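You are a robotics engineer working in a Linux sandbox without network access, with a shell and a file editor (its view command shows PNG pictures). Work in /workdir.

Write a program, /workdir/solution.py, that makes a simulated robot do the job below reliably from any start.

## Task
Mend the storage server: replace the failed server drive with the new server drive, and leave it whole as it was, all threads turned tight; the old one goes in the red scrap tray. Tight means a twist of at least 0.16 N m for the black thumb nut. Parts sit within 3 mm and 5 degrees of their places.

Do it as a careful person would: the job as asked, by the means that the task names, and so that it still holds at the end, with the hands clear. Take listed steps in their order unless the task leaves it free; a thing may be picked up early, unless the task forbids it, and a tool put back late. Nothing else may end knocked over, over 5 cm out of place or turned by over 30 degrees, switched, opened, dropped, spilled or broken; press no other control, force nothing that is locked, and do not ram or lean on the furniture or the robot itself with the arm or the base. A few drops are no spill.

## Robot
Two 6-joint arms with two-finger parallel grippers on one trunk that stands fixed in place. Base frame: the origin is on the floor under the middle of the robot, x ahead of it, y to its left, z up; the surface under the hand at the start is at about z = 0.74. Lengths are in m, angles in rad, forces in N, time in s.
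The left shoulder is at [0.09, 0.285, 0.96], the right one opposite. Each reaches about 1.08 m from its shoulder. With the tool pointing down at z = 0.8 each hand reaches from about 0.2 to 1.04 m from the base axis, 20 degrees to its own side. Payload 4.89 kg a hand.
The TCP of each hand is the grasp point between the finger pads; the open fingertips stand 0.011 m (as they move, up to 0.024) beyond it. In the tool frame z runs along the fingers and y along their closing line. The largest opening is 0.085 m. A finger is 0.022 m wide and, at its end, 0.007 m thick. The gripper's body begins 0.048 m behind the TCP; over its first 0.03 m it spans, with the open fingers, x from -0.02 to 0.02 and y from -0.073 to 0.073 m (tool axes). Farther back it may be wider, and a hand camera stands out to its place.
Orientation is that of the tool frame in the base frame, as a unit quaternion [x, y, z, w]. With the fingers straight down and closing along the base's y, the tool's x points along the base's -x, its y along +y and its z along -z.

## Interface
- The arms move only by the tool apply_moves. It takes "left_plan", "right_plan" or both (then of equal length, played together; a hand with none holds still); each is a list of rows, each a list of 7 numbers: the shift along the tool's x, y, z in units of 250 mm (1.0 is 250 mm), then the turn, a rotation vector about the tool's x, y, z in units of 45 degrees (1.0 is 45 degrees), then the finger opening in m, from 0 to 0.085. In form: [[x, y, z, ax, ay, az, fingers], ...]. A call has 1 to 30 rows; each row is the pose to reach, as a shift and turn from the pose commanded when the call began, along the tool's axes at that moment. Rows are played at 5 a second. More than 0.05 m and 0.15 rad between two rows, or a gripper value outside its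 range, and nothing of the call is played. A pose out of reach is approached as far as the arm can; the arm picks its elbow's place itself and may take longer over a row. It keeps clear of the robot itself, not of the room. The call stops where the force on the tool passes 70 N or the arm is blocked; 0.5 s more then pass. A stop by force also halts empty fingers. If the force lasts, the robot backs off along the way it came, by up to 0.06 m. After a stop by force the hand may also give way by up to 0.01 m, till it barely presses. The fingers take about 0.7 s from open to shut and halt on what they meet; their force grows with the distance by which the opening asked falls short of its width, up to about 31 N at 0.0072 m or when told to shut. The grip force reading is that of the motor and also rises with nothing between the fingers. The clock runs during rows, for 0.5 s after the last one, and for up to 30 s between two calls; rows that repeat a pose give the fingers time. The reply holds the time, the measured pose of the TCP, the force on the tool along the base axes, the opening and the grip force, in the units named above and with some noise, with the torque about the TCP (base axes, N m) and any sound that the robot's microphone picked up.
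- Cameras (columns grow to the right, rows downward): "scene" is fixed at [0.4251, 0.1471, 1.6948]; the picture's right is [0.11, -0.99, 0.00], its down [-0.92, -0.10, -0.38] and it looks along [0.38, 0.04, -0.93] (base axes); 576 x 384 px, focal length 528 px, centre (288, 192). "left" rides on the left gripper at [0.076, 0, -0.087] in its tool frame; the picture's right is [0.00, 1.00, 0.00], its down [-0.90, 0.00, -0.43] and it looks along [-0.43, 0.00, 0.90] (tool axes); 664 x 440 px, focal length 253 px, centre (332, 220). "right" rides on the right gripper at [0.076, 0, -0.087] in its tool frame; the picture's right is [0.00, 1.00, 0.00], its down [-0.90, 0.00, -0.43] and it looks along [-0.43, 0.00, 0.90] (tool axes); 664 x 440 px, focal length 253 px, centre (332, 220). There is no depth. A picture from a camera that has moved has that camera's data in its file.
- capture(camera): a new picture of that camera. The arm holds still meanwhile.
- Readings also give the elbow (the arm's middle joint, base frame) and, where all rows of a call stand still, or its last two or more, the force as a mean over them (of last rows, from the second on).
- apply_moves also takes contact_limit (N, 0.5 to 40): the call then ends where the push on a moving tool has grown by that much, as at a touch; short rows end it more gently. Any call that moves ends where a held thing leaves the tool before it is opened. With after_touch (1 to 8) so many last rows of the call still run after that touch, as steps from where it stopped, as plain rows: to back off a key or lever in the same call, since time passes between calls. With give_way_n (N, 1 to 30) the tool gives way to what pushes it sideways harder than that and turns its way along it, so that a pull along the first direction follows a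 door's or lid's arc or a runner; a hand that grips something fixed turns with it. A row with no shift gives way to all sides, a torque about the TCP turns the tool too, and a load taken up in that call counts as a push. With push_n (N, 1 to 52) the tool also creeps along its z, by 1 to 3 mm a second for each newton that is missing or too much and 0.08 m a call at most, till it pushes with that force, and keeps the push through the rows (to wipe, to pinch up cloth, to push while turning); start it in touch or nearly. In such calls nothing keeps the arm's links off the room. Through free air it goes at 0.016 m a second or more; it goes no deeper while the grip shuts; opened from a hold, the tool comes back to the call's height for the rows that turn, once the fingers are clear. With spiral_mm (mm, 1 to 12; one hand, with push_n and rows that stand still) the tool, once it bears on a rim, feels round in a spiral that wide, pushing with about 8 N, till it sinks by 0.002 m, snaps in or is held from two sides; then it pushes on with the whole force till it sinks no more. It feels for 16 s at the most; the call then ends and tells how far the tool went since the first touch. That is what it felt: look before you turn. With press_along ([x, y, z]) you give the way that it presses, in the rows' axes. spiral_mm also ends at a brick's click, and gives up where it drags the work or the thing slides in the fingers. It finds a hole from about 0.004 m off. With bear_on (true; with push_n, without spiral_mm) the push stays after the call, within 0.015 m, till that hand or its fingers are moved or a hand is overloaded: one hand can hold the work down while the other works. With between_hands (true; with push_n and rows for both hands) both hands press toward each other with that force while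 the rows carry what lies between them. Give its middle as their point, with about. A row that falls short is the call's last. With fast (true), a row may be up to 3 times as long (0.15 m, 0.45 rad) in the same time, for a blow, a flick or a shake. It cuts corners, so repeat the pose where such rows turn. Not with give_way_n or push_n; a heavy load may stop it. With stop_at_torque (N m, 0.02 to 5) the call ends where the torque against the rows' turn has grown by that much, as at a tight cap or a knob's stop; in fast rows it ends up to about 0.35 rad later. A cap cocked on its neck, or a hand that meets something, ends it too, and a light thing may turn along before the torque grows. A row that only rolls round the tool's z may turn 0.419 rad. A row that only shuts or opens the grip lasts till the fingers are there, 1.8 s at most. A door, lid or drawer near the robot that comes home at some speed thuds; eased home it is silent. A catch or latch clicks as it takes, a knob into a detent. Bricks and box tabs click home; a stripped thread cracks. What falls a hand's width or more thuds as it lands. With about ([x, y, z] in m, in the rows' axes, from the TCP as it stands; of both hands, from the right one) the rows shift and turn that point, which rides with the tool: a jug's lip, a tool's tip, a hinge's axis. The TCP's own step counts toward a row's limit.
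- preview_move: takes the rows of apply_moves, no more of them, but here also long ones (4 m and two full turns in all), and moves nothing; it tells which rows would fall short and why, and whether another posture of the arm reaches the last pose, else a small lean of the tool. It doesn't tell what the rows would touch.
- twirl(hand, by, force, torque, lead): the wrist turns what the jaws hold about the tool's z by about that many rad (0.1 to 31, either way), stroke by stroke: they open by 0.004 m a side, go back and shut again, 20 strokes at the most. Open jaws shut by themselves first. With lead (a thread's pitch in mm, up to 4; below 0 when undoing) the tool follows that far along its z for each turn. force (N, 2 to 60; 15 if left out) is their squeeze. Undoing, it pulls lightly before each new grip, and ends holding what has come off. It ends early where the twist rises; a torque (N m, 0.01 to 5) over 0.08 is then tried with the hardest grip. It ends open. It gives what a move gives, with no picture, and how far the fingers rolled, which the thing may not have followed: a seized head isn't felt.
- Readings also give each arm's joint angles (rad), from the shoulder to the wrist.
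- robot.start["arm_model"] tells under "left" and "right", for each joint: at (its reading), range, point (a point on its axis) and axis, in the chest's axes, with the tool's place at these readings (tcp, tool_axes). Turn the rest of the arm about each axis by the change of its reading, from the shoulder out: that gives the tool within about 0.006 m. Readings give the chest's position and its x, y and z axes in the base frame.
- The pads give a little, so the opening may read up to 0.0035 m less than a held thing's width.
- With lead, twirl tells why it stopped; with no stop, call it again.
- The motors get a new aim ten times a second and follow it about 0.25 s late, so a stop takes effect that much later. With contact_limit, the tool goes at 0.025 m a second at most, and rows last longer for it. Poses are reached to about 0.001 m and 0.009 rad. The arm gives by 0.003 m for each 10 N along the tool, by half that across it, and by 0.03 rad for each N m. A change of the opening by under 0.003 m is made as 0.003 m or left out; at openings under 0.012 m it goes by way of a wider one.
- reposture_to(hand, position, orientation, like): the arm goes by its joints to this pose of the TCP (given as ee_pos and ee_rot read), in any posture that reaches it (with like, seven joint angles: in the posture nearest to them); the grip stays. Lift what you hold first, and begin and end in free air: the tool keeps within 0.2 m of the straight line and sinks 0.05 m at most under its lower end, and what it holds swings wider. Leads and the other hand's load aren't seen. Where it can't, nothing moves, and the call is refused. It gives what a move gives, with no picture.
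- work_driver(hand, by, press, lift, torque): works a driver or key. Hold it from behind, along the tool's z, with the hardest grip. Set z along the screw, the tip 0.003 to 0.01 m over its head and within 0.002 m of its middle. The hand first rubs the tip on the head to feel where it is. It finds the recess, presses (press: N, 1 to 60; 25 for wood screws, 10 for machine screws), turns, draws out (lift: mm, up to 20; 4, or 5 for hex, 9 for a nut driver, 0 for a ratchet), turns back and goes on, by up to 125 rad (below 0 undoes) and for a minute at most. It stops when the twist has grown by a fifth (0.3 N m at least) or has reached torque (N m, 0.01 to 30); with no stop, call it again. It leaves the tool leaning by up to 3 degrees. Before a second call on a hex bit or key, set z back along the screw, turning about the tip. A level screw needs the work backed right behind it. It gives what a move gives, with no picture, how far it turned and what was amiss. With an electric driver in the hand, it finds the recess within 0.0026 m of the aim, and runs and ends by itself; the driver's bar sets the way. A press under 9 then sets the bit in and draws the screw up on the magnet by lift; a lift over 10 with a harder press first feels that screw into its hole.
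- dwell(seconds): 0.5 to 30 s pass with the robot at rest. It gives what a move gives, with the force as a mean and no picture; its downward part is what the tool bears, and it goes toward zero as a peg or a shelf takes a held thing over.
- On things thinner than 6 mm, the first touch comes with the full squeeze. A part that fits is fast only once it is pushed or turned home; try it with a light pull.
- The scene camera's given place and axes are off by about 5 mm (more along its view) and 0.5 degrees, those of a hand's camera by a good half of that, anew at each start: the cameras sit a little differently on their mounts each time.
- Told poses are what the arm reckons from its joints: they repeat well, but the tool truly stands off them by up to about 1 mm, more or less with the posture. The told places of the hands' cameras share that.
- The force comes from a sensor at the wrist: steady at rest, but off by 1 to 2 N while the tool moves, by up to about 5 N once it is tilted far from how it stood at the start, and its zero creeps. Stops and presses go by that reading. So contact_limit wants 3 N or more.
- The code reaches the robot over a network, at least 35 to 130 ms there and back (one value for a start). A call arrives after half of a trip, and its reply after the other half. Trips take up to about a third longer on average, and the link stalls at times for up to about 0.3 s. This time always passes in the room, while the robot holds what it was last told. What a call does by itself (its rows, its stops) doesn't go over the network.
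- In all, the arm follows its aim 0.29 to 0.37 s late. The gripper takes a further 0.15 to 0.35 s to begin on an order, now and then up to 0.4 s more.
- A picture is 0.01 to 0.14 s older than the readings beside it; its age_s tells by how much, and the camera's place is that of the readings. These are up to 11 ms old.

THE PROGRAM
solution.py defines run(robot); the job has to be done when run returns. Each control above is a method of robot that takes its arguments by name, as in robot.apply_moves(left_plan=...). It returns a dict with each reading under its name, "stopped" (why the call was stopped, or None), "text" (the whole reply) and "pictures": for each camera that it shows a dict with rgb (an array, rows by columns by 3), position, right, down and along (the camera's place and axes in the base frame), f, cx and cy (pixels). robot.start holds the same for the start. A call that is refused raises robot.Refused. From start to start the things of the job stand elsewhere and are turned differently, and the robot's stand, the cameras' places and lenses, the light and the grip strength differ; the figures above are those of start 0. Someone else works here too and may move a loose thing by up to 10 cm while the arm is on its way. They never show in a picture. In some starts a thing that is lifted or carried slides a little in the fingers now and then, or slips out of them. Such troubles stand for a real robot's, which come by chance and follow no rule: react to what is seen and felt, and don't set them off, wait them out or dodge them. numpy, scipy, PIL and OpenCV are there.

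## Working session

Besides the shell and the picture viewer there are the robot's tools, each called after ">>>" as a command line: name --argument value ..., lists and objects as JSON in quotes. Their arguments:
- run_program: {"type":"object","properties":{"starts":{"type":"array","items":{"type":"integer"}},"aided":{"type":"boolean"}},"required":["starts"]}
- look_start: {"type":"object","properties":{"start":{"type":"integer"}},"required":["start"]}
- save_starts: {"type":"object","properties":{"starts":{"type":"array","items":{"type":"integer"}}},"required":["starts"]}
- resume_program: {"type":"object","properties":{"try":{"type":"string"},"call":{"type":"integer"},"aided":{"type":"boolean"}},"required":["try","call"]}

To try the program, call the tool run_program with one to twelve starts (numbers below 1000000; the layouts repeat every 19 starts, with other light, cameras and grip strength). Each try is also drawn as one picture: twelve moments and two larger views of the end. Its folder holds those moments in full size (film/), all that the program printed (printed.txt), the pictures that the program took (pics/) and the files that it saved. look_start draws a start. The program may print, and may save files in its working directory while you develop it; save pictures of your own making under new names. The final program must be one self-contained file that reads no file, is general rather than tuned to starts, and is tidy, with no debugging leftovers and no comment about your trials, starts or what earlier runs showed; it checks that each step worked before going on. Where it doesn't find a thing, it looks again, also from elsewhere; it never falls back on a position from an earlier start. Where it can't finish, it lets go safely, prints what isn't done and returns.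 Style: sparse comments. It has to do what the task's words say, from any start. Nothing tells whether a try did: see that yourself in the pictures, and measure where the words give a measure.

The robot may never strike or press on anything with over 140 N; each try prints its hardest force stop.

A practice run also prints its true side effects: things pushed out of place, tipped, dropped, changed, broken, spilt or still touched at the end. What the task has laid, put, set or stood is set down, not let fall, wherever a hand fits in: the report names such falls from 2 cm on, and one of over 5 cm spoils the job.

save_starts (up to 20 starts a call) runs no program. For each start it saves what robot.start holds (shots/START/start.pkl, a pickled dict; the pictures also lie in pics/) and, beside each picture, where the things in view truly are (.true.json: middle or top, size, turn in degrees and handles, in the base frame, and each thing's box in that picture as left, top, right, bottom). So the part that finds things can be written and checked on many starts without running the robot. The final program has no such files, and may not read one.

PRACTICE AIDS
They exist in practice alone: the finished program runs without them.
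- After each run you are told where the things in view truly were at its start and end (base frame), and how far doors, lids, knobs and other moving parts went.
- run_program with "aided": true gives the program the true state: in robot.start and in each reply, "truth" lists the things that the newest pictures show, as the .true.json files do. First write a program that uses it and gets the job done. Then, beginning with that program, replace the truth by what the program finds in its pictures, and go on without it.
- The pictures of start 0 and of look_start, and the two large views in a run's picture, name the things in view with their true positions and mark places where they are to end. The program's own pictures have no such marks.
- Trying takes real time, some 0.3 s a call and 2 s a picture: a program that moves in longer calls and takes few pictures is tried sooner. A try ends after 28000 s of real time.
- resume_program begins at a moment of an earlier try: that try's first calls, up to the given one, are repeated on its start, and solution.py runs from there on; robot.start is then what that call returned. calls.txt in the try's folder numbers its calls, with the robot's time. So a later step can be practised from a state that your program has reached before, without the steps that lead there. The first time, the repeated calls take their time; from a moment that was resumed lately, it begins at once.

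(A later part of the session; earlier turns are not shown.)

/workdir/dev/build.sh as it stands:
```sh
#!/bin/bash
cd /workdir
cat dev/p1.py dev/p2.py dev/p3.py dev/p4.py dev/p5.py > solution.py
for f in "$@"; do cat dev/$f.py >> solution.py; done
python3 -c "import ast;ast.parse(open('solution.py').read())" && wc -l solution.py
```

```bash
cd /workdir && cat dev/p5.py; cat dev/dbg.py
```

```text
NUT_GRIP, HOOD_GRIP, DRIVE_GRIP = 0.026, 0.027, -0.004
NUT_WIDTH, HANDLE_WIDTH, DRIVE_WIDTH, DRIVE_THICKNESS = 0.024, 0.016, 0.07, 0.0097
AJAR, TIGHT = 0.04, 0.24


def near(a, b, distance):
    return a is not None and gap(a, b) < distance and abs(wrap(yaw_of(a) - yaw_of(b))) < 10 * distance + 0.02


class Job:
    def __init__(self, robot):
        self.arms = Arm(robot, 'left'), Arm(robot, 'right')
        self.server = self.spare = self.tray = self.hood = self.floor = self.bay = None
        self.bench = BENCH
        self.nuts = []

    def use(self, arm):
        for other in self.arms:
            if other is not arm:
                other.park()
        return arm

    def boxes(self):
        """What stands on the bench, as (frame, half size, top)."""
        boxes = [(self.spare, (0.037, 0.008), SPARE_TOP), (self.spare, (0.06, 0.043), 0.008),
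                 (self.tray, (0.075, 0.06), TRAY_RIM)] + [(nut, (0.012, 0.012), NUT_HEIGHT) for nut in self.nuts]
        if self.hood is None:
            boxes += [(self.server, (0.05, 0.084), SERVER_TOP), (self.server, (0.012, 0.084), SERVER_TOP + 0.02)]
        else:
            boxes += [(self.server, (0.05, 0.084), SERVER_TOP - HOOD_HEIGHT), (self.server, (0.035, 0.073), SERVER_TOP),
                      (self.hood, (0.05, 0.084), HOOD_HEIGHT), (self.hood, (0.008, 0.025), HOOD_HEIGHT + 0.02)]
        return [(T, half, self.bench + top) for T, half, top in boxes]

    def choose(self, grips, stations, opening=None, arms=None):
        """The arm and the first of the grips with which it gets to all stations with room to spare."""
        best = (-np.inf, None, None)
        for arm in self.arms if arms is None else arms:
            for rank, grip in enumerate(grips):
                poses = [station @ grip for station in stations]
                ease = arm.ease(poses)
                room = 1.0 if opening is None else clearance(poses[0], opening, self.tall_things(stations[0]))
                merit = min(ease, room, 0.02) + 0.01 * ease - 0.0005 * rank
                if merit > best[0]:
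                    best = (merit, arm, grip)
        if best[0] < -0.008:
            raise Trouble('no hand gets there')
        return best[1:]

    def tall_things(self, besides):
        return [box for box in self.boxes() if gap(box[0], besides) > 0.02]

    # Finding things

    def survey(self):
        """Finds the server, the new drive, the tray and the bare bench from high up."""
        for x, y in ((0.6, 0.2), (0.7, 0.17), (0.5, 0.25), (0.7, 0.3)):
            for arm in sorted(self.arms, key=lambda a: a.height):
                arm.travel(tool((x, y * arm.side, 1.15)))
            views = [arm.look() for arm in self.arms]
            middle = np.array([0.72, 0, self.bench])
            servers, spares, trays = [], [], []
            for view in views:
                for _, T in search(view, HOOD_PATTERN, middle + SERVER_TOP * UP, 0.32, ALL_YAWS, 0.003, 2):
                    fitted, share = fit([view], HOOD_EDGES, T, FREE)
                    servers.append((share, frame((*fitted[:2, 3], T[2, 3]), yaw_of(fitted))))
                spares += holders(view, middle + SPARE_TOP * UP, 0.35, ALL_YAWS)
                trays += search(view, TRAY_PATTERN, middle + TRAY_RIM * UP, 0.35, ALL_YAWS, 0.004)
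            for name, found, least in (('server', servers, 0.62), ('spare', spares, 0.55), ('tray', trays, 0.75)):
                score, T = max(found, key=lambda m: m[0], default=(0, None))
                known = getattr(self, name)
                if score > least:
                    setattr(self, name, T if known is None else like(T, known))
            if all(T is not None for T in (self.server, self.spare, self.tray)):
                self.floor = Floor(views, np.r_[self.server[:2, 3], self.bench])
                return
        raise Trouble('the server, the new drive or the tray is not to be seen')

    def calibrate_camera(self, arm):
        self.use(arm)
        views = []
        for x, y, z, yaw, lean in ((-0.04, 0, 0.14, 0, 0), (0, -0.04, 0.075, -1.4, 0), (0.02, 0, 0.075, 0, 0),
                                   (0, 0.04, 0.075, 1.4, 0), (0, 0, 0.085, 0, 0.4)):
            arm.travel(tool(self.server[:3, 3] + (x, y, z), yaw, lean))
            views.append(arm.look())
        hood = calibrate(views, self.server, arm.mount, self.server[2, 3])
        if hood is None:
            self.survey()
            raise Trouble('the views of the hood disagree')
        self.server = hood
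        self.bench = hood[2, 3] - SERVER_TOP

    def look_around(self, arm, see, guess):
        for x, y, yaw in ((0, 0, 0), (-0.03, 0.1, 0.5), (-0.03, -0.1, -0.5), (0.08, 0, 0), (-0.12, 0, 0)):
            arm.travel(tool((guess[0, 3] + x, guess[1, 3] + y, CARRY + 0.04), yaw))
            found = see(arm.look(), guess)
            if found is not None:
                return found
        raise Trouble('it is not to be seen')

    def sight(self, arm, see, guess, stance, height=SAFE):
        """Hovers at stance(thing) until the thing is seen where it was expected."""
        for _ in range(5):
            self.use(arm).travel(stance(guess), height)
            found = see(arm.look(), guess)
            if near(found, guess, 0.01):
                return found
            guess = self.look_around(arm, see, guess) if found is None else found
        raise Trouble('it does not keep still')

    def approach(self, see, guess, plan, opening):
        """Puts open fingers round a thing. plan(thing) gives the arm and the tool's pose in the thing's frame."""
        for _ in range(5):
            arm, grip = plan(guess)
            arm.opening = opening
            found = self.sight(arm, see, guess, lambda T: raised(T @ grip, 0.04))
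            if near(found, guess, 0.02):
                if arm.height > (found @ grip)[2, 3] + 0.06:
                    arm.lower(raised(found @ grip, 0.035))
                    arm.move(arm.aim)
                    guess, found = found, see(arm.look(), found)
                if near(found, guess, 0.02):
                    arm.move(arm.within(raised(found @ grip, 0.035)))
                    arm.lower(found @ grip)
                    return arm, found
            guess = guess if found is None else found
        raise Trouble('it does not keep still')

    # Places for what is taken off

    def hood_place(self):
        yaws = yaw_of(self.server) + np.radians([0, 15, -15, 30, -30, 45, -45, 60, -60, 75, -75, 90, -90])
        for spot in self.floor.places(self.boxes(), (0.05, 0.084), yaws, 0.03, self.server[:3, 3]):
            spot = raised(spot, HOOD_HEIGHT)
            try:
                self.hood_grip(spot, self.server)
            except Trouble:
                continue
            return spot
        raise Trouble('there is no room for the hood')

    def hood_grip(self, *stations):
        grips = [tool(UP * HOOD_GRIP, side * PI / 2, lean) for lean in (0, 0.25) for side in (-1, 1)]
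        if yaw_of(self.server) < 0:
            grips = [frame(yaw=PI) @ grip for grip in grips]
        lifted = [at_height(T, CARRY - HOOD_GRIP) for T in stations]
        return self.choose(grips, list(stations) + lifted, AJAR)

    def nut_place(self, arm, start):
        boxes = self.boxes() + [(self.hood_place(), (0.05, 0.084), self.bench)]
        for spot in self.floor.places(boxes, (0, 0), [0], 0.05, start):
            for yaw in (0, 0.5, -0.5, 1.0, -1.0, 1.5, -1.5):
                pose = spot @ tool(UP * NUT_GRIP, yaw)
                if arm.ease([pose, at_height(pose, SAFE)]) > 0.02 and clearance(pose, AJAR, boxes) > 0.012:
                    return pose
        raise Trouble('there is no room for the nut')

    def set_down(self, arm, pose, height):
        arm.travel(pose, height)
        arm.lower(raised(pose, 0.015))
        if not -0.005 < arm.touch(pose) < 0.016:
            raise Trouble('the bench is not where it should be')
        arm.jaws(AJAR)

    def holding(self):
        return next((arm for arm in self.arms if arm.load is not None), None)

    # The nuts

    def stud_grip(self, server, stud, arms=None):
        grips = [tool((0, stud, NUT_GRIP), yaw - yaw_of(server)) for yaw in (0, 0.8, -0.8)]
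        return self.choose(grips, [server, raised(server, 0.03)], arms=arms)

    def unscrew(self, stud):
        arm, self.server = self.approach(see_hood, self.server, lambda T: self.stud_grip(T, stud), AJAR)
        for _ in range(6):
            if 'come off' in arm.twirl(by=-31, lead=-PITCH * 1000):
                break
        else:
            raise Trouble('the nut does not come off')
        arm.load = NUT_WIDTH
        if arm.move(raised(arm.aim, 0.012), 0.002, limit=6):
            arm.jaws(AJAR)
            raise Trouble('the nut is still on its thread')
        return arm

    def nut_off(self, stud):
        arm = self.holding() or self.unscrew(stud)
        pose = self.nut_place(arm, arm.pose[:3, 3])
        self.set_down(arm, pose, SAFE)
        self.nuts.append(frame((*pose[:2, 3], self.bench)))

    def see_nut(self, view, guess):
        for radius in (0.01, 0.13):
            for nut in see_nuts(view, guess[:3, 3], radius):
                if gap(nut, self.server) > 0.06:
                    return nut
        return None

    def pick_nut(self, stud):
        seat = frame(place(self.server, (0, stud, 0.03)))
        grips = [tool(UP * NUT_GRIP, yaw) for yaw in (0, 0.5, -0.5, 1.0, -1.0, 1.5, -1.5)]
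        arm, nut = self.approach(self.see_nut, min(self.nuts, key=lambda T: gap(T, seat)),
                                 lambda T: self.choose(grips, [T, seat], AJAR), AJAR)
        arm.grasp(NUT_WIDTH, nut)
        self.nuts.pop(int(np.argmin([gap(T, nut) for T in self.nuts])))
        return arm

    def seat_nut(self, stud):
        arm = self.holding() or self.pick_nut(stud)
        grip = self.stud_grip(self.server, stud, [arm])[1]
        self.server = self.sight(arm, see_hood, self.server, lambda T: raised(T @ grip, 0.045))
        arm.move(raised(self.server @ grip, 0.025))
        view = arm.look()
        nut = held_nut(view, frame(arm.pose[:3, 3] - NUT_GRIP * UP, yaw_of(arm.pose)))
        server = see_hood(view, self.server)
        if nut is None or not near(server, self.server, 0.003):
            raise Trouble('the nut or the hood is not to be seen')
        pose = delivering(frame(place(server, (0, stud, THREAD)), yaw_of(nut)), np.linalg.inv(arm.pose) @ nut)
        arm.align(raised(pose, 0.012))
        if arm.touch(pose, 0.004) > 0.002:
            raise Trouble('the nut is not on the stud')
        return arm

    def nut_on(self, stud):
        arm = self.seat_nut(stud)
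        arm.rolled = 0.0
        for _ in range(6):
            if 'torque' in arm.twirl(by=31, lead=PITCH * 1000, torque=TIGHT):
                break
        else:
            raise Trouble('the nut does not get tight')
        if arm.rolled / (2 * PI) * PITCH < 0.8 * THREAD:
            raise Trouble('the nut is tight too early')
        arm.jaws(AJAR)

    # The hood

    def hood_off(self):
        arm = self.holding()
        if arm is None:
            self.survey()
            spot = self.hood_place()
            arm, self.server = self.approach(see_hood, self.server, lambda T: self.hood_grip(T, spot), AJAR)
            arm.grasp(HANDLE_WIDTH, self.server)
            if arm.move(raised(arm.aim, 0.02), 0.002, limit=12):
                arm.jaws(AJAR)
                raise Trouble('the hood sticks')
        spot = self.hood_place()
        self.set_down(arm, delivering(spot, arm.held), CARRY)
        self.hood = spot

    def see_open_server(self, view, guess):
        return see_case(view, guess, BAYS)

    def hood_on(self):
        arm = self.holding()
        if arm is None:
            arm, self.hood = self.approach(see_hood, self.hood, lambda T: self.hood_grip(T, self.server), AJAR)
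            arm.grasp(HANDLE_WIDTH, self.hood)

        def see(view, guess):
            view.mask(view.tool @ arm.held, (0.055, 0.09), -HOOD_HEIGHT, 0.003)
            return self.see_open_server(view, guess)
        aside = frame((-0.13, 0, 0))
        self.server = self.sight(arm, see, self.server, lambda T: delivering(T @ aside, arm.held), CARRY)
        arm.travel(delivering(self.server, arm.held), CARRY)
        for height in (0.04, 0.016):
            hood = see_hood(arm.look(), arm.pose @ arm.held, (0.003, 0.01, 0.01, 0.1, 0.01, 0.01))
            if hood is None:
                raise Trouble('the hood in the hand is not to be seen')
            arm.held = np.linalg.inv(arm.pose) @ hood
            pose = delivering(self.server, arm.held)
            arm.move(arm.within(at_height(pose, arm.height)))
            arm.lower(raised(pose, height))
            arm.align(raised(pose, height))
        if arm.touch(pose, 0.005, 5) > 0.003:
            raise Trouble('the hood does not go on')
        arm.jaws(AJAR)
        arm.travel(pose)
        hood = see_hood(arm.look(), self.server, FREE)
        self.hood = None

    # The drives

    def find_failed_drive(self):
        arm, grip = self.choose([tool(UP * 0.07, 0, 0.2)], [self.server])
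        arm.opening = WIDE
        self.server = self.sight(arm, self.see_open_server, self.server, lambda T: T @ grip)
        view = arm.look()
        redness = []
        for bay in BAYS:
            points = place(self.server, [(x, bay, BAY_TOP) for x in np.linspace(-0.028, 0.028, 29)])
            redness.append(view.mean('red', points) - view.mean('green', points))
        if np.sum(np.array(redness) > 0) != 1:
            raise Trouble('no single drive is marked red')
        self.bay = BAYS[int(np.nanargmax(redness))]

    def laying(self, tray, arms):
        """The arm, and the tool's pose when the failed drive has been laid flat in the tray."""
        grips = []
        for skew in (0, 0.12, -0.12):
            for turn, lean in ((0, 0.5), (PI, -0.5)):
                for heading in (0, PI):
                    pinch = frame((0, 0, TRAY_FLOOR - TRAY_RIM + 0.016), heading) @ frame((-0.04, 0, 0), skew)
                    grips.append(pinch @ tool((0, 0, 0), turn, lean) @ frame((0, 0, -0.009)))
        return self.choose(grips, [tray, raised(tray, 0.1)], 0.08, arms)

    def pull_drive(self):
        def plan(server):
            arms = []
            for arm in self.arms:
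                try:
                    arms.append(self.laying(self.tray, [arm])[0])
                except Trouble:
                    pass
            grips = [tool((0, self.bay, BAY_TOP + DRIVE_GRIP), side * PI / 2) for side in (-1, 1)]
            return self.choose(grips[::-1] if yaw_of(server) < 0 else grips, [server, raised(server, 0.09)], arms=arms)
        arm, self.server = self.approach(self.see_open_server, self.server, plan, WIDE)
        arm.grasp(DRIVE_WIDTH, self.server @ frame((0, self.bay, BAY_TOP)))
        arm.heard = ''
        arm.move(raised(arm.aim, 0.012), 0.001)
        arm.move(raised(arm.aim, 0.065), 0.01)
        return arm

    def drive_out(self):
        arm = self.holding() or self.pull_drive()

        def see(view, guess):
            view.mask(view.tool @ arm.held, (0.038, 0.008), -DRIVE_LENGTH - 0.01, 0)
            return see_tray(view, guess)
        self.tray = self.sight(arm, see, self.tray, lambda T: tool(T[:3, 3] + (0.04, 0, 0)), CARRY)
        end = self.tray @ self.laying(self.tray, [arm])[1]
        ahead = end[:3, 2] * (1, 1, 0) / np.linalg.norm(end[:2, 2])
        floor = self.bench + TRAY_FLOOR
        length = DRIVE_LENGTH - 0.013
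        tip = place(end, (0, 0, 0.009)) + length * ahead

        def pivoted(angle):
            pinch = tip - length * np.cos(angle) * ahead
            pinch[2] = floor + length * np.sin(angle) + 0.005 * np.cos(angle)
            return frame(pinch - place(end, (0, 0, 0.009))) @ end
        steep = PI / 2 - abs(lean_of(end))
        arm.travel(pivoted(steep), CARRY)
        arm.lower(raised(pivoted(steep), 0.02))
        above = arm.touch(pivoted(steep))
        if not -0.006 < above < 0.02:
            raise Trouble('the floor of the tray is not where it should be')
        length += above / np.sin(steep)
        arm.play([pivoted(angle) for angle in np.linspace(steep, np.arcsin(0.01 / length), 24)])
        arm.jaws(0.08)

    def pick_spare(self, slot):
        def plan(spare):
            grips = [tool(UP * 0.002, 0, lean) for lean in (0.2, 0.3, 0.4, 0.5, 0.6, 0)]
            return self.choose(grips, [spare, raised(spare, 0.05), slot, raised(slot, 0.08)], 0.03)
        arm, self.spare = self.approach(see_spare, self.spare, plan, 0.03)
        arm.grasp(DRIVE_THICKNESS, self.spare)
        arm.move(raised(arm.aim, 0.05), 0.008)
        return arm

    def drive_in(self):
        others = [bay for bay in BAYS if bay != self.bay]
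        slot = frame((0, self.bay, BAY_TOP))
        arm = self.holding() or self.pick_spare(self.server @ slot)

        def over(server, offset=(0, 0, 0)):
            return delivering(server @ slot @ frame(offset), arm.held, (0, 0, -DRIVE_LENGTH))

        def see(view, guess):
            view.mask(view.tool @ arm.held, (0.04, 0.007), -DRIVE_LENGTH - 0.005, 0.002)
            return see_case(view, guess, others)
        for offset in ((-0.11, 0, 0), (-0.14, 0.04, 0), (-0.08, 0.12, 0)):
            arm.travel(over(self.server, offset), CARRY)
            drive = held_drive(arm.look(), arm.pose @ arm.held)
            if drive is not None:
                arm.held = np.linalg.inv(arm.pose) @ drive
                break
        else:
            raise Trouble('the drive in the hand is not to be seen')
        self.server = self.sight(arm, see, self.server, over, CARRY)
        arm.move(arm.within(at_height(over(self.server), arm.height)))
        arm.lower(raised(over(self.server), 0.075))
        arm.move(arm.aim)
        server = see(arm.look(), self.server)
        if not near(server, self.server, 0.004):
            raise Trouble('the server has moved')
        self.server = server
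        pose = over(server)
        arm.align(raised(pose, 0.066))
        arm.heard = ''
        if arm.move(raised(pose, 0.008), 0.002, limit=5):
            raise Trouble('the drive catches on its guide')
        arm.play([arm.aim] * 15, push_n=20, press_along=[float(v) for v in -arm.pose[2, :3]])
        if abs(arm.height - pose[2, 3]) > 0.002:
            raise Trouble('the drive is not home')
        arm.jaws(0.02)

    def steps(self):
        yield 'finding the parts', self.survey
        for arm in self.arms:
            yield f'checking the {arm.hand} camera', lambda: self.calibrate_camera(arm)
        yield 'finding free bench', self.survey
        for stud in STUDS:
            yield 'taking off a nut', lambda: self.nut_off(stud)
        yield 'taking off the hood', self.hood_off
        yield 'finding the failed drive', self.find_failed_drive
        yield 'scrapping the failed drive', self.drive_out
        yield 'fitting the new drive', self.drive_in
        yield 'putting on the hood', self.hood_on
        for stud in STUDS:
            yield 'tightening a nut', lambda: self.nut_on(stud)

    def back_off(self):
        for arm in self.arms:
            if arm.load is None and arm.opening == SHUT:
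                arm.jaws(min(arm.width + 0.015, WIDE))
            arm.rise()

    def attempt(self, name, step, refused):
        for _ in range(3):
            try:
                self.back_off()
                step()
                return True
            except (Trouble, refused) as trouble:
                print(f'{name}: {trouble}')
        return False


def run(robot):
    job = Job(robot)
    for name, step in job.steps():
        if not job.attempt(name, step, robot.Refused):
            print('NOT DONE', name)
            return
    for arm in job.arms:
        arm.park()
    print('done')


# ---------------------------------------------------------------- development logging
import pickle as _pk, sys as _sys
np.set_printoptions(precision=1, suppress=True, linewidth=200)
_S = dict(t=0, truth={}, n=0, calls=-2, step=0)
_LOG = open('log.txt', 'w')
def _p(*a):
    print('%4d %4.0f' % (_S['calls'], _S['t']), *a, file=_LOG, flush=True)
def _f(T):
    if T is None: return 'None'
    return '(%.1f %.1f %.1f | %.1f)' % (*(T[:3, 3] * 1000), np.degrees(yaw_of(T)))
_read = Arm.read
def _read2(self, reply):
    _S['t'] = reply.get('time', 0); _S['calls'] += 1
    try:
        return _read(self, reply)
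    finally:
        extra = [l[:150] for l in reply.get('text', '').split('\n') if not l.startswith(('left', 'right', 'chest', 'time')) and l.strip()]
        extra = [l for l in extra if not l.startswith(('stops so far', 'strokes'))]
        extra = ['touch' if 'as much as was asked' in l else l for l in extra]
        tr = [t for t in reply.get('truth', []) if 'centre' in t and any(k in t['name'] for k in ('hood', 'drive', 'black')) and 'holder' not in t['name']]
        if tr and self.squeeze > 5:
            t = min(tr, key=lambda t: np.linalg.norm(t['centre'] - place(self.pose, (0, 0, 0.03))))
            extra.insert(0, 'HELD %s %s tilt %s' % (t['name'][-5:], np.round(place(np.linalg.inv(self.pose), t['centre']) * 1000), t.get('tilt')))
        fr = _sys._getframe(1); names = []
        while fr and len(names) < 3:
            if fr.f_code.co_name not in ('play', '<lambda>') and not fr.f_code.co_name.startswith('_'): names.append(fr.f_code.co_name)
            fr = fr.f_back
        _p(self.hand[0], '<'.join(names), _f(self.pose), 'ln %.0f' % np.degrees(lean_of(self.pose)), 'F', self.force, 'w %.1f g %.0f' % (self.width * 1000, self.squeeze), *(extra if _S['calls'] > 0 else []))
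Arm.read = _read2
def _look(self):
    r = self.robot.capture(camera=self.hand); _S['calls'] += 1; _S['n'] += 1
    pic = r['pictures'][self.hand]
    _S['truth'] = r.get('truth', [])
    ok, jpg = cv2.imencode('.png', pic['rgb'])
    _pk.dump(dict(pic={**pic, 'rgb': jpg}, hand=self.hand, pose=self.pose, w=self.width, mount=self.mount.copy(), truth=_S['truth'], call=_S['calls']), open('v%03d.pkl' % _S['n'], 'wb'))
    _p('   LOOK v%03d' % _S['n'], ' '.join('%s%s' % (t['name'].replace('server ', '').replace('black thumb ', '').replace(' ', '_'), '(%.0f %.0f %.0f|%.0f%s)' % (*(1000 * np.array(t['centre'])), t['yaw'] + 90, ' tilt %d' % t['tilt'] if t.get('tilt') else '')) for t in _S['truth'] if 'centre' in t and any(k in t['name'] for k in ('server', 'black')) and not (t['name'] == 'server drive' and abs(t['centre'][2] - 0.8) < 0.0005)))
    return View(pic, self.mount, self.pose, self.width)
Arm.look = _look
def _wrap(name):
    fn = globals()[name]
    def w(*a, **k):
        r = fn(*a, **k)
        if name.startswith('held') and r is not None:
            d = np.linalg.inv(a[1]) @ r
            _p('     ', name, 'shift', d[:3, 3] * 1000, 'rot', np.degrees(Rotation.from_matrix(d[:3, :3]).as_rotvec()))
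        else:
            if name == 'see_hood' and r is not None and len(a) > 2:
                d = untwist(np.linalg.inv(a[1]) @ r); _p('      hood shift', d[:3] * 1000, np.degrees(d[3:]))
            _p('     ', name, [_f(T) for T in r] if isinstance(r, list) else _f(r), (a[2] * 1000) if name == 'calibrate' else '')
        return r
    globals()[name] = w
for _n in ('see_hood', 'see_case', 'see_spare', 'see_tray', 'see_nuts', 'held_nut', 'held_drive', 'calibrate'):
    _wrap(_n)
_print = print
def print(*a, **k):
    if 'file' not in k: _print('=====', *a, file=_LOG, flush=True); a = ('%d@%.0f' % (_S['calls'], _S['t']),) + a
    _print(*a, **k)

_attempt = Job.attempt
def _attempt2(self, name, step, refused):
    _S['step'] += 1
    if _S['step'] < _S.get('from', 0): return True
    if _S['step'] == _S.get('from'):
        st = _pk.loads(__import__('zlib').decompress(__import__('base64').b64decode(_S['state'])))
        for a, d in zip(self.arms, st.pop('arms')): a.__dict__.update(d)
        fl = st.pop('floor'); self.__dict__.update(st)
        if fl: self.floor = Floor([], fl[0]); self.floor.bare = fl[1]
    st = dict(self.__dict__, arms=[{k: v for k, v in a.__dict__.items() if k != 'robot'} for a in self.arms], floor=self.floor and (self.floor.origin, self.floor.bare))
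    _pk.dump((_S['calls'], st), open('state%d.pkl' % _S['step'], 'wb'))
    _print('===== step', _S['step'], name, file=_LOG, flush=True)
    return _attempt(self, name, step, refused)
Job.attempt = _attempt2
```

```bash
cd /workdir && dev/build.sh dbg
```

```text
1174 solution.py
```

>>> run_program --starts '[1,2,5,10,11,13,14,15,16,17]' --aided true

```text
start 1: the program ran to its end; ended at 820 s after 219 calls; force stops 0; side effects: ss nut1 is still touched; picture: runs/017_start1/film.png
truly, at the start (base frame, m): storage server middle [0.816, 0.063, 0.804], turned -70.0 degrees; server hood middle [0.816, 0.063, 0.844], turned -70.0 degrees; server drive middle [0.829, 0.221, 0.794], turned -87.0 degrees; black thumb nut middle [0.791, 0.128, 0.867], turned -70.0 degrees; black thumb nut middle [0.84, -0.003, 0.867], turned -70.0 degrees; red scrap tray top [0.84, -0.123, 0.744], turned -90.0 degrees; socket frame middle [0.644, 0.357, 0.751], turned -90.0 degrees; processor middle [0.642, 0.439, 0.755], turned 0.0 degrees; blue heat sink middle [0.712, 0.363, 0.752], turned -82.0 degrees; gold heat sink middle [0.704, 0.437, 0.756], turned -94.0 degrees; tall thumb nut middle [0.758, 0.333, 0.763], turned 90.0 degrees; charger box middle [0.658, -0.414, 0.757], turned -2.0 degrees; cooler tray middle [0.76, 0.393, 0.748], turned -90.0 degrees; tall thumb nut middle [0.803, 0.333, 0.763], turned 90.0 degrees; cooler fan middle [0.77, 0.429, 0.751], turned -95.0 degrees; mouse box middle [0.658, -0.509, 0.758], turned 3.0 degrees
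truly, at the end (base frame, m): storage server middle [0.798, -0.01, 0.804], turned -25.0 degrees; server hood middle [0.799, -0.01, 0.844], turned -25.0 degrees; server drive middle [0.757, 0.009, 0.8], turned -25.0 degrees; server drive middle [0.784, -0.004, 0.8], turned -25.0 degrees; server drive middle [0.811, -0.016, 0.8], turned -25.0 degrees; server drive middle [0.839, -0.029, 0.8], turned -25.0 degrees; black thumb nut middle [0.725, 0.182, 0.749], turned -103.0 degrees; black thumb nut middle [0.735, 0.02, 0.912], turned -104.0 degrees; failed server drive middle [0.833, -0.15, 0.749], turned 146.0 degrees; red scrap tray top [0.847, -0.151, 0.744], turned -89.0 degrees; red scrap tray middle [0.847, -0.151, 0.754], turned -89.0 degrees; drive holder middle [0.829, 0.221, 0.757], turned -87.0 degrees; server leaflet middle [1.054, 0.06, 0.873], turned -98.0 degrees; tall thumb nut middle [0.758, 0.333, 0.763], turned 90.0 degrees; tall thumb nut middle [0.803, 0.333, 0.763], turned 90.0 degrees; tall thumb nut middle [0.848, 0.333, 0.763], turned 90.0 degrees
191@792 tightening a nut: it does not keep still
205@806 tightening a nut: it does not keep still
219@820 tightening a nut: it does not keep still
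219@820 NOT DONE tightening a nut

start 2: the program ran to its end; ended at 970 s after 213 calls; force stops 0; side effects: none; picture: runs/017_start2/film.png
truly, at the start (base frame, m): storage server middle [0.678, 0.11, 0.804], turned -113.0 degrees; server hood middle [0.678, 0.11, 0.844], turned -113.0 degrees; server drive middle [0.718, 0.297, 0.794], turned -90.0 degrees; black thumb nut middle [0.705, 0.175, 0.867], turned -113.0 degrees; black thumb nut middle [0.65, 0.046, 0.867], turned -113.0 degrees; red scrap tray top [0.79, -0.073, 0.744], turned -90.0 degrees; socket frame middle [0.594, 0.407, 0.751], turned -90.0 degrees; processor middle [0.592, 0.489, 0.755], turned 0.0 degrees; blue heat sink middle [0.662, 0.413, 0.752], turned -82.0 degrees; tall thumb nut middle [0.708, 0.383, 0.763], turned 90.0 degrees; gold heat sink middle [0.654, 0.487, 0.756], turned -94.0 degrees; cooler tray middle [0.71, 0.443, 0.748], turned -90.0 degrees; tall thumb nut middle [0.753, 0.383, 0.763], turned 90.0 degrees; drive holder middle [0.718, 0.297, 0.757], turned -90.0 degrees; cooler fan middle [0.72, 0.479, 0.751], turned -95.0 degrees; red scrap tray middle [0.79, -0.073, 0.754], turned -90.0 degrees
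truly, at the end (base frame, m): storage server middle [0.678, 0.111, 0.804], turned -113.0 degrees; server hood middle [0.678, 0.111, 0.844], turned -113.0 degrees; black thumb nut middle [0.705, 0.175, 0.867], turned -120.0 degrees; black thumb nut middle [0.548, 0.04, 0.749], turned -105.0 degrees; failed server drive middle [0.782, -0.074, 0.749], turned 174.0 degrees; red scrap tray top [0.793, -0.073, 0.744], turned -90.0 degrees; red scrap tray middle [0.793, -0.073, 0.754], turned -90.0 degrees; drive holder middle [0.718, 0.297, 0.757], turned -90.0 degrees; socket frame middle [0.594, 0.407, 0.751], turned -90.0 degrees; mouse box middle [0.608, -0.459, 0.758], turned 3.0 degrees; tall thumb nut middle [0.708, 0.383, 0.763], turned 90.0 degrees; blue heat sink middle [0.662, 0.413, 0.752], turned -82.0 degrees; charger box middle [0.608, -0.364, 0.757], turned -2.0 degrees; tall thumb nut middle [0.753, 0.383, 0.763], turned 90.0 degrees; brown carton left bottom flap middle [0.591, -0.639, 0.748], turned to 0.0 degrees (shut 90.0, open 0.0); tall thumb nut middle [0.798, 0.383, 0.763], turned 90.0 degrees
truly, parts that move: brown carton left bottom flap turns from 90 (shut) to 0 (open) degrees: 0 at the start, 0 to 0 on the way, 0 at the end; brown carton front bottom flap turns from 90 (shut) to 0 (open) degrees: 0 at the start, 0 to 0 on the way, 0 at the end; brown carton left wall turns from 90 (shut) to 0 (open) degrees: 2 at the start, 2 to 2 on the way, 2 at the end
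189@926 tightening a nut: something is in the way
201@948 tightening a nut: something is in the way
213@970 tightening a nut: something is in the way
213@970 NOT DONE tightening a nut

start 5: the program ran to its end; ended at 1156 s after 208 calls; force stops 0; side effects: none; picture: runs/017_start5/film.png
truly, at the start (base frame, m): storage server middle [0.789, 0.004, 0.804], turned -73.0 degrees; server hood middle [0.789, 0.004, 0.844], turned -73.0 degrees; server drive middle [0.813, 0.17, 0.794], turned -92.0 degrees; black thumb nut middle [0.768, 0.071, 0.867], turned -73.0 degrees; black thumb nut middle [0.81, -0.063, 0.867], turned -73.0 degrees; red scrap tray top [0.84, -0.173, 0.744], turned -90.0 degrees; tall thumb nut middle [0.758, 0.283, 0.763], turned 90.0 degrees; socket frame middle [0.644, 0.307, 0.751], turned -90.0 degrees; blue heat sink middle [0.712, 0.313, 0.752], turned -82.0 degrees; tall thumb nut middle [0.803, 0.283, 0.763], turned 90.0 degrees; processor middle [0.642, 0.389, 0.755], turned 0.0 degrees; gold heat sink middle [0.704, 0.387, 0.756], turned -94.0 degrees; cooler tray middle [0.76, 0.343, 0.748], turned -90.0 degrees; cooler fan middle [0.77, 0.379, 0.751], turned -95.0 degrees; tall thumb nut middle [0.848, 0.283, 0.763], turned 90.0 degrees; drive holder middle [0.813, 0.17, 0.757], turned -92.0 degrees
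truly, at the end (base frame, m): storage server middle [0.789, 0.004, 0.804], turned -73.0 degrees; server hood middle [0.789, 0.004, 0.844], turned -73.0 degrees; black thumb nut middle [0.768, 0.071, 0.867], turned -89.0 degrees; black thumb nut middle [0.81, -0.063, 0.867], turned -89.0 degrees; failed server drive middle [0.832, -0.169, 0.749], turned 178.0 degrees; red scrap tray top [0.843, -0.172, 0.744], turned -90.0 degrees; charger box middle [0.658, -0.464, 0.757], turned -2.0 degrees; mouse box middle [0.658, -0.559, 0.758], turned 3.0 degrees; socket frame middle [0.644, 0.307, 0.751], turned -90.0 degrees; gold heat sink middle [0.704, 0.387, 0.756], turned -94.0 degrees
208@1156 done

start 10: the program ran to its end; ended at 1102 s after 210 calls; force stops 0; side effects: none; picture: runs/017_start10/film.png
truly, at the start (base frame, m): storage server middle [0.775, 0.062, 0.804], turned -88.0 degrees; server hood middle [0.775, 0.062, 0.844], turned -88.0 degrees; server drive middle [0.899, 0.217, 0.794], turned -94.0 degrees; black thumb nut middle [0.772, 0.132, 0.867], turned -88.0 degrees; black thumb nut middle [0.777, -0.008, 0.867], turned -88.0 degrees; red scrap tray top [0.84, -0.123, 0.744], turned -90.0 degrees; socket frame middle [0.644, 0.357, 0.751], turned -90.0 degrees; processor middle [0.642, 0.439, 0.755], turned 0.0 degrees; blue heat sink middle [0.712, 0.363, 0.752], turned -82.0 degrees; gold heat sink middle [0.704, 0.437, 0.756], turned -94.0 degrees; tall thumb nut middle [0.758, 0.333, 0.763], turned 90.0 degrees; cooler tray middle [0.76, 0.393, 0.748], turned -90.0 degrees; tall thumb nut middle [0.803, 0.333, 0.763], turned 90.0 degrees; cooler fan middle [0.77, 0.429, 0.751], turned -95.0 degrees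; tall thumb nut middle [0.848, 0.333, 0.763], turned 90.0 degrees
truly, at the end (base frame, m): storage server middle [0.774, 0.062, 0.804], turned -88.0 degrees; server hood middle [0.775, 0.063, 0.844], turned -88.0 degrees; black thumb nut middle [0.772, 0.132, 0.867], turned -58.0 degrees; black thumb nut middle [0.777, -0.008, 0.867], turned -121.0 degrees; failed server drive middle [0.834, -0.123, 0.749], turned 174.0 degrees; red scrap tray top [0.842, -0.123, 0.744], turned -90.0 degrees; processor middle [0.642, 0.439, 0.755], turned 0.0 degrees; mouse box middle [0.658, -0.509, 0.758], turned 3.0 degrees; charger box middle [0.658, -0.414, 0.757], turned -2.0 degrees; socket frame middle [0.644, 0.357, 0.751], turned -90.0 degrees; gold heat sink middle [0.704, 0.437, 0.756], turned -94.0 degrees; blue heat sink middle [0.712, 0.363, 0.752], turned -82.0 degrees
175@726 tightening a nut: the nut is not on the stud
210@1102 done

start 11: the program ran to its end; ended at 1172 s after 214 calls; force stops 0; side effects: none; picture: runs/017_start11/film.png
truly, at the start (base frame, m): storage server middle [0.69, 0.099, 0.804], turned -100.0 degrees; server hood middle [0.69, 0.099, 0.844], turned -100.0 degrees; server drive middle [0.733, 0.267, 0.794], turned -99.0 degrees; black thumb nut middle [0.702, 0.168, 0.867], turned -100.0 degrees; black thumb nut middle [0.678, 0.03, 0.867], turned -100.0 degrees; red scrap tray top [0.74, -0.073, 0.744], turned -90.0 degrees; socket frame middle [0.544, 0.407, 0.751], turned -90.0 degrees; tall thumb nut middle [0.658, 0.383, 0.763], turned 90.0 degrees; charger box middle [0.558, -0.364, 0.757], turned -2.0 degrees; blue heat sink middle [0.612, 0.413, 0.752], turned -82.0 degrees; processor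 middle [0.542, 0.489, 0.755], turned 0.0 degrees; return label middle [0.793, -0.404, 0.815], turned -90.0 degrees; gold heat sink middle [0.604, 0.487, 0.756], turned -94.0 degrees; memory box middle [0.668, -0.379, 0.75], turned -87.0 degrees; tall thumb nut middle [0.703, 0.383, 0.763], turned 90.0 degrees; red scrap tray middle [0.74, -0.073, 0.754], turned -90.0 degrees
truly, at the end (base frame, m): storage server middle [0.689, 0.099, 0.804], turned -100.0 degrees; server hood middle [0.688, 0.099, 0.844], turned -100.0 degrees; black thumb nut middle [0.701, 0.168, 0.867], turned -118.0 degrees; black thumb nut middle [0.676, 0.03, 0.867], turned -118.0 degrees; failed server drive middle [0.733, -0.073, 0.749], turned 7.0 degrees; red scrap tray top [0.742, -0.073, 0.744], turned -90.0 degrees; processor middle [0.542, 0.489, 0.755], turned 0.0 degrees; mouse box middle [0.558, -0.459, 0.758], turned 3.0 degrees; socket frame middle [0.544, 0.407, 0.751], turned -90.0 degrees; charger box middle [0.558, -0.364, 0.757], turned -2.0 degrees; gold heat sink middle [0.604, 0.487, 0.756], turned -94.0 degrees; blue heat sink middle [0.612, 0.413, 0.752], turned -82.0 degrees; tall thumb nut middle [0.658, 0.383, 0.763], turned 90.0 degrees; brown carton left bottom flap middle [0.541, -0.639, 0.748], turned to 0.0 degrees (shut 90.0, open 0.0); cooler tray middle [0.66, 0.443, 0.748], turned -90.0 degrees; cooler fan middle [0.67, 0.479, 0.751], turned -95.0 degrees
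truly, parts that move: brown carton left bottom flap turns from 90 (shut) to 0 (open) degrees: 0 at the start, 0 to 0 on the way, 0 at the end; brown carton front bottom flap turns from 90 (shut) to 0 (open) degrees: 0 at the start, 0 to 0 on the way, 0 at the end; brown carton left wall turns from 90 (shut) to 0 (open) degrees: 2 at the start, 2 to 2 on the way, 2 at the end
126@686 fitting the new drive: the drive is not home
214@1172 done

start 13: the program ran to its end; ended at 758 s after 195 calls; force stops 0; side effects: ss nut0 is still touched; picture: runs/017_start13/film.png
truly, at the start (base frame, m): storage server middle [0.724, 0.065, 0.804], turned -89.0 degrees; server hood middle [0.724, 0.065, 0.844], turned -89.0 degrees; server drive middle [0.742, 0.211, 0.794], turned -88.0 degrees; black thumb nut middle [0.723, 0.135, 0.867], turned -89.0 degrees; black thumb nut middle [0.725, -0.005, 0.867], turned -89.0 degrees; red scrap tray top [0.74, -0.123, 0.744], turned -90.0 degrees; tall thumb nut middle [0.658, 0.333, 0.763], turned 90.0 degrees; tall thumb nut middle [0.703, 0.333, 0.763], turned 90.0 degrees; gold heat sink middle [0.604, 0.437, 0.756], turned -94.0 degrees; cooler fan middle [0.67, 0.429, 0.751], turned -95.0 degrees; blue heat sink middle [0.612, 0.363, 0.752], turned -82.0 degrees; cooler tray middle [0.66, 0.393, 0.748], turned -90.0 degrees; tall thumb nut middle [0.748, 0.333, 0.763], turned 90.0 degrees; processor middle [0.542, 0.439, 0.755], turned 0.0 degrees; socket frame middle [0.544, 0.357, 0.751], turned -90.0 degrees; copper heat sink middle [0.766, 0.425, 0.76], turned -87.0 degrees
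truly, at the end (base frame, m): storage server middle [0.723, 0.065, 0.804], turned -90.0 degrees; server hood middle [0.723, 0.065, 0.844], turned -90.0 degrees; black thumb nut middle [0.724, 0.135, 0.892], turned -88.0 degrees; black thumb nut middle [0.613, -0.064, 0.749], turned -88.0 degrees; failed server drive middle [0.733, -0.123, 0.749], turned 174.0 degrees; red scrap tray top [0.742, -0.123, 0.744], turned -90.0 degrees; drive holder middle [0.742, 0.211, 0.757], turned -88.0 degrees; server leaflet middle [0.935, 0.06, 0.873], turned -92.0 degrees; tall thumb nut middle [0.703, 0.333, 0.763], turned 90.0 degrees; tall thumb nut middle [0.748, 0.333, 0.763], turned 90.0 degrees; tall thumb nut middle [0.658, 0.333, 0.763], turned 90.0 degrees; tall thumb nut middle [0.793, 0.333, 0.763], turned 90.0 degrees; blue heat sink middle [0.612, 0.363, 0.752], turned -82.0 degrees; red scrap tray middle [0.742, -0.123, 0.754], turned -90.0 degrees; cooler tray middle [0.66, 0.393, 0.748], turned -90.0 degrees; socket frame middle [0.544, 0.357, 0.751], turned -90.0 degrees
truly, parts that move: brown carton left bottom flap turns from 90 (shut) to 0 (open) degrees: 0 at the start, 0 to 0 on the way, 0 at the end
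126@649 fitting the new drive: the drive is not home
185@750 tightening a nut: the nut is not on the stud
190@754 tightening a nut: the nut or the hood is not to be seen
195@758 tightening a nut: the nut or the hood is not to be seen
195@758 NOT DONE tightening a nut

start 14: the program ran to its end; ended at 1142 s after 199 calls; force stops 0; side effects: none; picture: runs/017_start14/film.png
truly, at the start (base frame, m): storage server middle [0.651, -0.085, 0.804], turned -63.0 degrees; server hood middle [0.651, -0.085, 0.844], turned -63.0 degrees; server drive middle [0.619, 0.078, 0.794], turned -94.0 degrees; black thumb nut middle [0.619, -0.023, 0.867], turned -63.0 degrees; black thumb nut middle [0.683, -0.148, 0.867], turned -63.0 degrees; red scrap tray top [0.69, -0.273, 0.744], turned -90.0 degrees; tall thumb nut middle [0.608, 0.183, 0.763], turned 90.0 degrees; red scrap tray middle [0.69, -0.273, 0.754], turned -90.0 degrees; socket frame middle [0.494, 0.207, 0.751], turned -90.0 degrees; blue heat sink middle [0.562, 0.213, 0.752], turned -82.0 degrees; tall thumb nut middle [0.653, 0.183, 0.763], turned 90.0 degrees; gold heat sink middle [0.554, 0.287, 0.756], turned -94.0 degrees; processor middle [0.492, 0.289, 0.755], turned 0.0 degrees; cooler tray middle [0.61, 0.243, 0.748], turned -90.0 degrees; cooler fan middle [0.62, 0.279, 0.751], turned -95.0 degrees; tall thumb nut middle [0.698, 0.183, 0.763], turned 90.0 degrees
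truly, at the end (base frame, m): storage server middle [0.651, -0.085, 0.804], turned -63.0 degrees; server hood middle [0.651, -0.085, 0.844], turned -63.0 degrees; server drive middle [0.658, -0.099, 0.8], turned -63.0 degrees; black thumb nut middle [0.619, -0.023, 0.867], turned -88.0 degrees; black thumb nut middle [0.682, -0.148, 0.867], turned -81.0 degrees; failed server drive middle [0.679, -0.272, 0.749], turned 173.0 degrees; red scrap tray top [0.697, -0.273, 0.744], turned -90.0 degrees; charger box middle [0.508, -0.564, 0.757], turned -2.0 degrees; processor middle [0.492, 0.289, 0.755], turned 0.0 degrees; mainboard middle [0.625, 0.495, 0.762], turned -90.0 degrees; mouse box middle [0.508, -0.659, 0.758], turned 3.0 degrees; memory box middle [0.618, -0.579, 0.75], turned -87.0 degrees; gold heat sink middle [0.554, 0.287, 0.756], turned -94.0 degrees; return label middle [0.743, -0.604, 0.815], turned -90.0 degrees; cooler fan middle [0.62, 0.279, 0.751], turned -95.0 degrees; socket frame middle [0.494, 0.207, 0.751], turned -90.0 degrees
199@1142 done

start 15: the program ran to its end; ended at 1157 s after 215 calls; force stops 0; side effects: none; picture: runs/017_start15/film.png
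truly, at the start (base frame, m): storage server middle [0.693, -0.029, 0.804], turned -95.0 degrees; server hood middle [0.693, -0.029, 0.844], turned -95.0 degrees; server drive middle [0.806, 0.14, 0.794], turned -84.0 degrees; black thumb nut middle [0.698, 0.04, 0.867], turned -95.0 degrees; black thumb nut middle [0.687, -0.099, 0.867], turned -95.0 degrees; red scrap tray top [0.84, -0.223, 0.744], turned -90.0 degrees; socket frame middle [0.644, 0.257, 0.751], turned -90.0 degrees; charger box middle [0.658, -0.514, 0.757], turned -2.0 degrees; processor middle [0.642, 0.339, 0.755], turned 0.0 degrees; blue heat sink middle [0.712, 0.263, 0.752], turned -82.0 degrees; gold heat sink middle [0.704, 0.337, 0.756], turned -94.0 degrees; tall thumb nut middle [0.758, 0.233, 0.763], turned 90.0 degrees; memory box middle [0.768, -0.529, 0.75], turned -87.0 degrees; mouse box middle [0.658, -0.609, 0.758], turned 3.0 degrees; cooler tray middle [0.76, 0.293, 0.748], turned -90.0 degrees; red scrap tray middle [0.84, -0.223, 0.754], turned -90.0 degrees
truly, at the end (base frame, m): storage server middle [0.692, -0.03, 0.804], turned -95.0 degrees; server hood middle [0.693, -0.03, 0.844], turned -95.0 degrees; black thumb nut middle [0.698, 0.04, 0.867], turned -88.0 degrees; black thumb nut middle [0.687, -0.099, 0.867], turned -122.0 degrees; failed server drive middle [0.827, -0.225, 0.749], turned 168.0 degrees; red scrap tray top [0.838, -0.224, 0.744], turned -92.0 degrees; charger box middle [0.658, -0.514, 0.757], turned -2.0 degrees; processor middle [0.642, 0.339, 0.755], turned 0.0 degrees; mouse box middle [0.658, -0.609, 0.758], turned 3.0 degrees; gold heat sink middle [0.704, 0.337, 0.756], turned -94.0 degrees
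179@768 tightening a nut: the nut is not on the stud
215@1157 done

start 16: the program ran to its end; ended at 774 s after 210 calls; force stops 0; side effects: ss nut0 is still touched; picture: runs/017_start16/film.png
truly, at the start (base frame, m): storage server middle [0.751, -0.047, 0.804], turned -94.0 degrees; server hood middle [0.751, -0.047, 0.844], turned -94.0 degrees; server drive middle [0.582, 0.054, 0.794], turned -59.0 degrees; black thumb nut middle [0.756, 0.023, 0.867], turned -94.0 degrees; black thumb nut middle [0.746, -0.116, 0.867], turned -94.0 degrees; red scrap tray top [0.74, -0.223, 0.744], turned -90.0 degrees; tall thumb nut middle [0.658, 0.233, 0.763], turned 90.0 degrees; tall thumb nut middle [0.703, 0.233, 0.763], turned 90.0 degrees; blue heat sink middle [0.612, 0.263, 0.752], turned -82.0 degrees; tall thumb nut middle [0.748, 0.233, 0.763], turned 90.0 degrees; socket frame middle [0.544, 0.257, 0.751], turned -90.0 degrees; cooler tray middle [0.66, 0.293, 0.748], turned -90.0 degrees; tall thumb nut middle [0.793, 0.233, 0.763], turned 90.0 degrees; gold heat sink middle [0.604, 0.337, 0.756], turned -94.0 degrees; drive holder middle [0.582, 0.054, 0.757], turned -59.0 degrees; cooler fan middle [0.67, 0.329, 0.751], turned -95.0 degrees
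truly, at the end (base frame, m): storage server middle [0.751, -0.047, 0.804], turned -94.0 degrees; server hood middle [0.751, -0.047, 0.844], turned -94.0 degrees; black thumb nut middle [0.751, -0.047, 0.992], turned -102.0 degrees; black thumb nut middle [0.5, -0.027, 0.749], turned -104.0 degrees; failed server drive middle [0.745, -0.223, 0.749], turned -6.0 degrees; red scrap tray top [0.738, -0.223, 0.744], turned -90.0 degrees; server leaflet middle [0.947, -0.046, 0.873], turned -86.0 degrees; red scrap tray middle [0.738, -0.223, 0.754], turned -90.0 degrees; drive holder middle [0.582, 0.054, 0.757], turned -59.0 degrees; charger box middle [0.558, -0.514, 0.757], turned -2.0 degrees; tall thumb nut middle [0.748, 0.233, 0.763], turned 90.0 degrees; tall thumb nut middle [0.793, 0.233, 0.763], turned 90.0 degrees; tall thumb nut middle [0.703, 0.233, 0.763], turned 90.0 degrees; tall thumb nut middle [0.658, 0.233, 0.763], turned 90.0 degrees; mouse box middle [0.558, -0.609, 0.758], turned 3.0 degrees; memory box middle [0.668, -0.529, 0.75], turned -87.0 degrees
182@747 tightening a nut: it does not keep still
198@765 tightening a nut: it does not keep still
210@774 tightening a nut: it does not keep still
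210@774 NOT DONE tightening a nut

start 17: the program ran to its end; ended at 1148 s after 230 calls; force stops 0; side effects: none; picture: runs/017_start17/film.png
truly, at the start (base frame, m): storage server middle [0.745, 0.012, 0.804], turned -105.0 degrees; server hood middle [0.745, 0.012, 0.844], turned -105.0 degrees; server drive middle [0.58, 0.161, 0.794], turned -63.0 degrees; black thumb nut middle [0.763, 0.079, 0.867], turned -105.0 degrees; black thumb nut middle [0.727, -0.056, 0.867], turned -105.0 degrees; red scrap tray top [0.74, -0.173, 0.744], turned -90.0 degrees; red scrap tray middle [0.74, -0.173, 0.754], turned -90.0 degrees; socket frame middle [0.544, 0.307, 0.751], turned -90.0 degrees; charger box middle [0.558, -0.464, 0.757], turned -2.0 degrees; tall thumb nut middle [0.658, 0.283, 0.763], turned 90.0 degrees; drive holder middle [0.58, 0.161, 0.757], turned -63.0 degrees; blue heat sink middle [0.612, 0.313, 0.752], turned -82.0 degrees; processor middle [0.542, 0.389, 0.755], turned 0.0 degrees; tall thumb nut middle [0.703, 0.283, 0.763], turned 90.0 degrees; gold heat sink middle [0.604, 0.387, 0.756], turned -94.0 degrees; memory box middle [0.668, -0.479, 0.75], turned -87.0 degrees
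truly, at the end (base frame, m): storage server middle [0.745, 0.012, 0.804], turned -105.0 degrees; server hood middle [0.744, 0.012, 0.844], turned -105.0 degrees; black thumb nut middle [0.763, 0.079, 0.867], turned -120.0 degrees; black thumb nut middle [0.726, -0.056, 0.867], turned -123.0 degrees; failed server drive middle [0.734, -0.175, 0.749], turned 8.0 degrees; red scrap tray top [0.742, -0.173, 0.744], turned -90.0 degrees; charger box middle [0.558, -0.464, 0.757], turned -2.0 degrees; processor middle [0.542, 0.389, 0.755], turned 0.0 degrees; mouse box middle [0.558, -0.559, 0.758], turned 3.0 degrees; gold heat sink middle [0.604, 0.387, 0.756], turned -94.0 degrees; socket frame middle [0.544, 0.307, 0.751], turned -90.0 degrees; memory box middle [0.668, -0.479, 0.75], turned -87.0 degrees; blue heat sink middle [0.612, 0.313, 0.752], turned -82.0 degrees; cooler fan middle [0.67, 0.379, 0.751], turned -95.0 degrees; fan box middle [0.673, -0.584, 0.753], turned -95.0 degrees; cooler tray middle [0.66, 0.343, 0.748], turned -90.0 degrees
126@649 fitting the new drive: the drive catches on its guide
138@666 fitting the new drive: the drive catches on its guide
230@1148 done
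```

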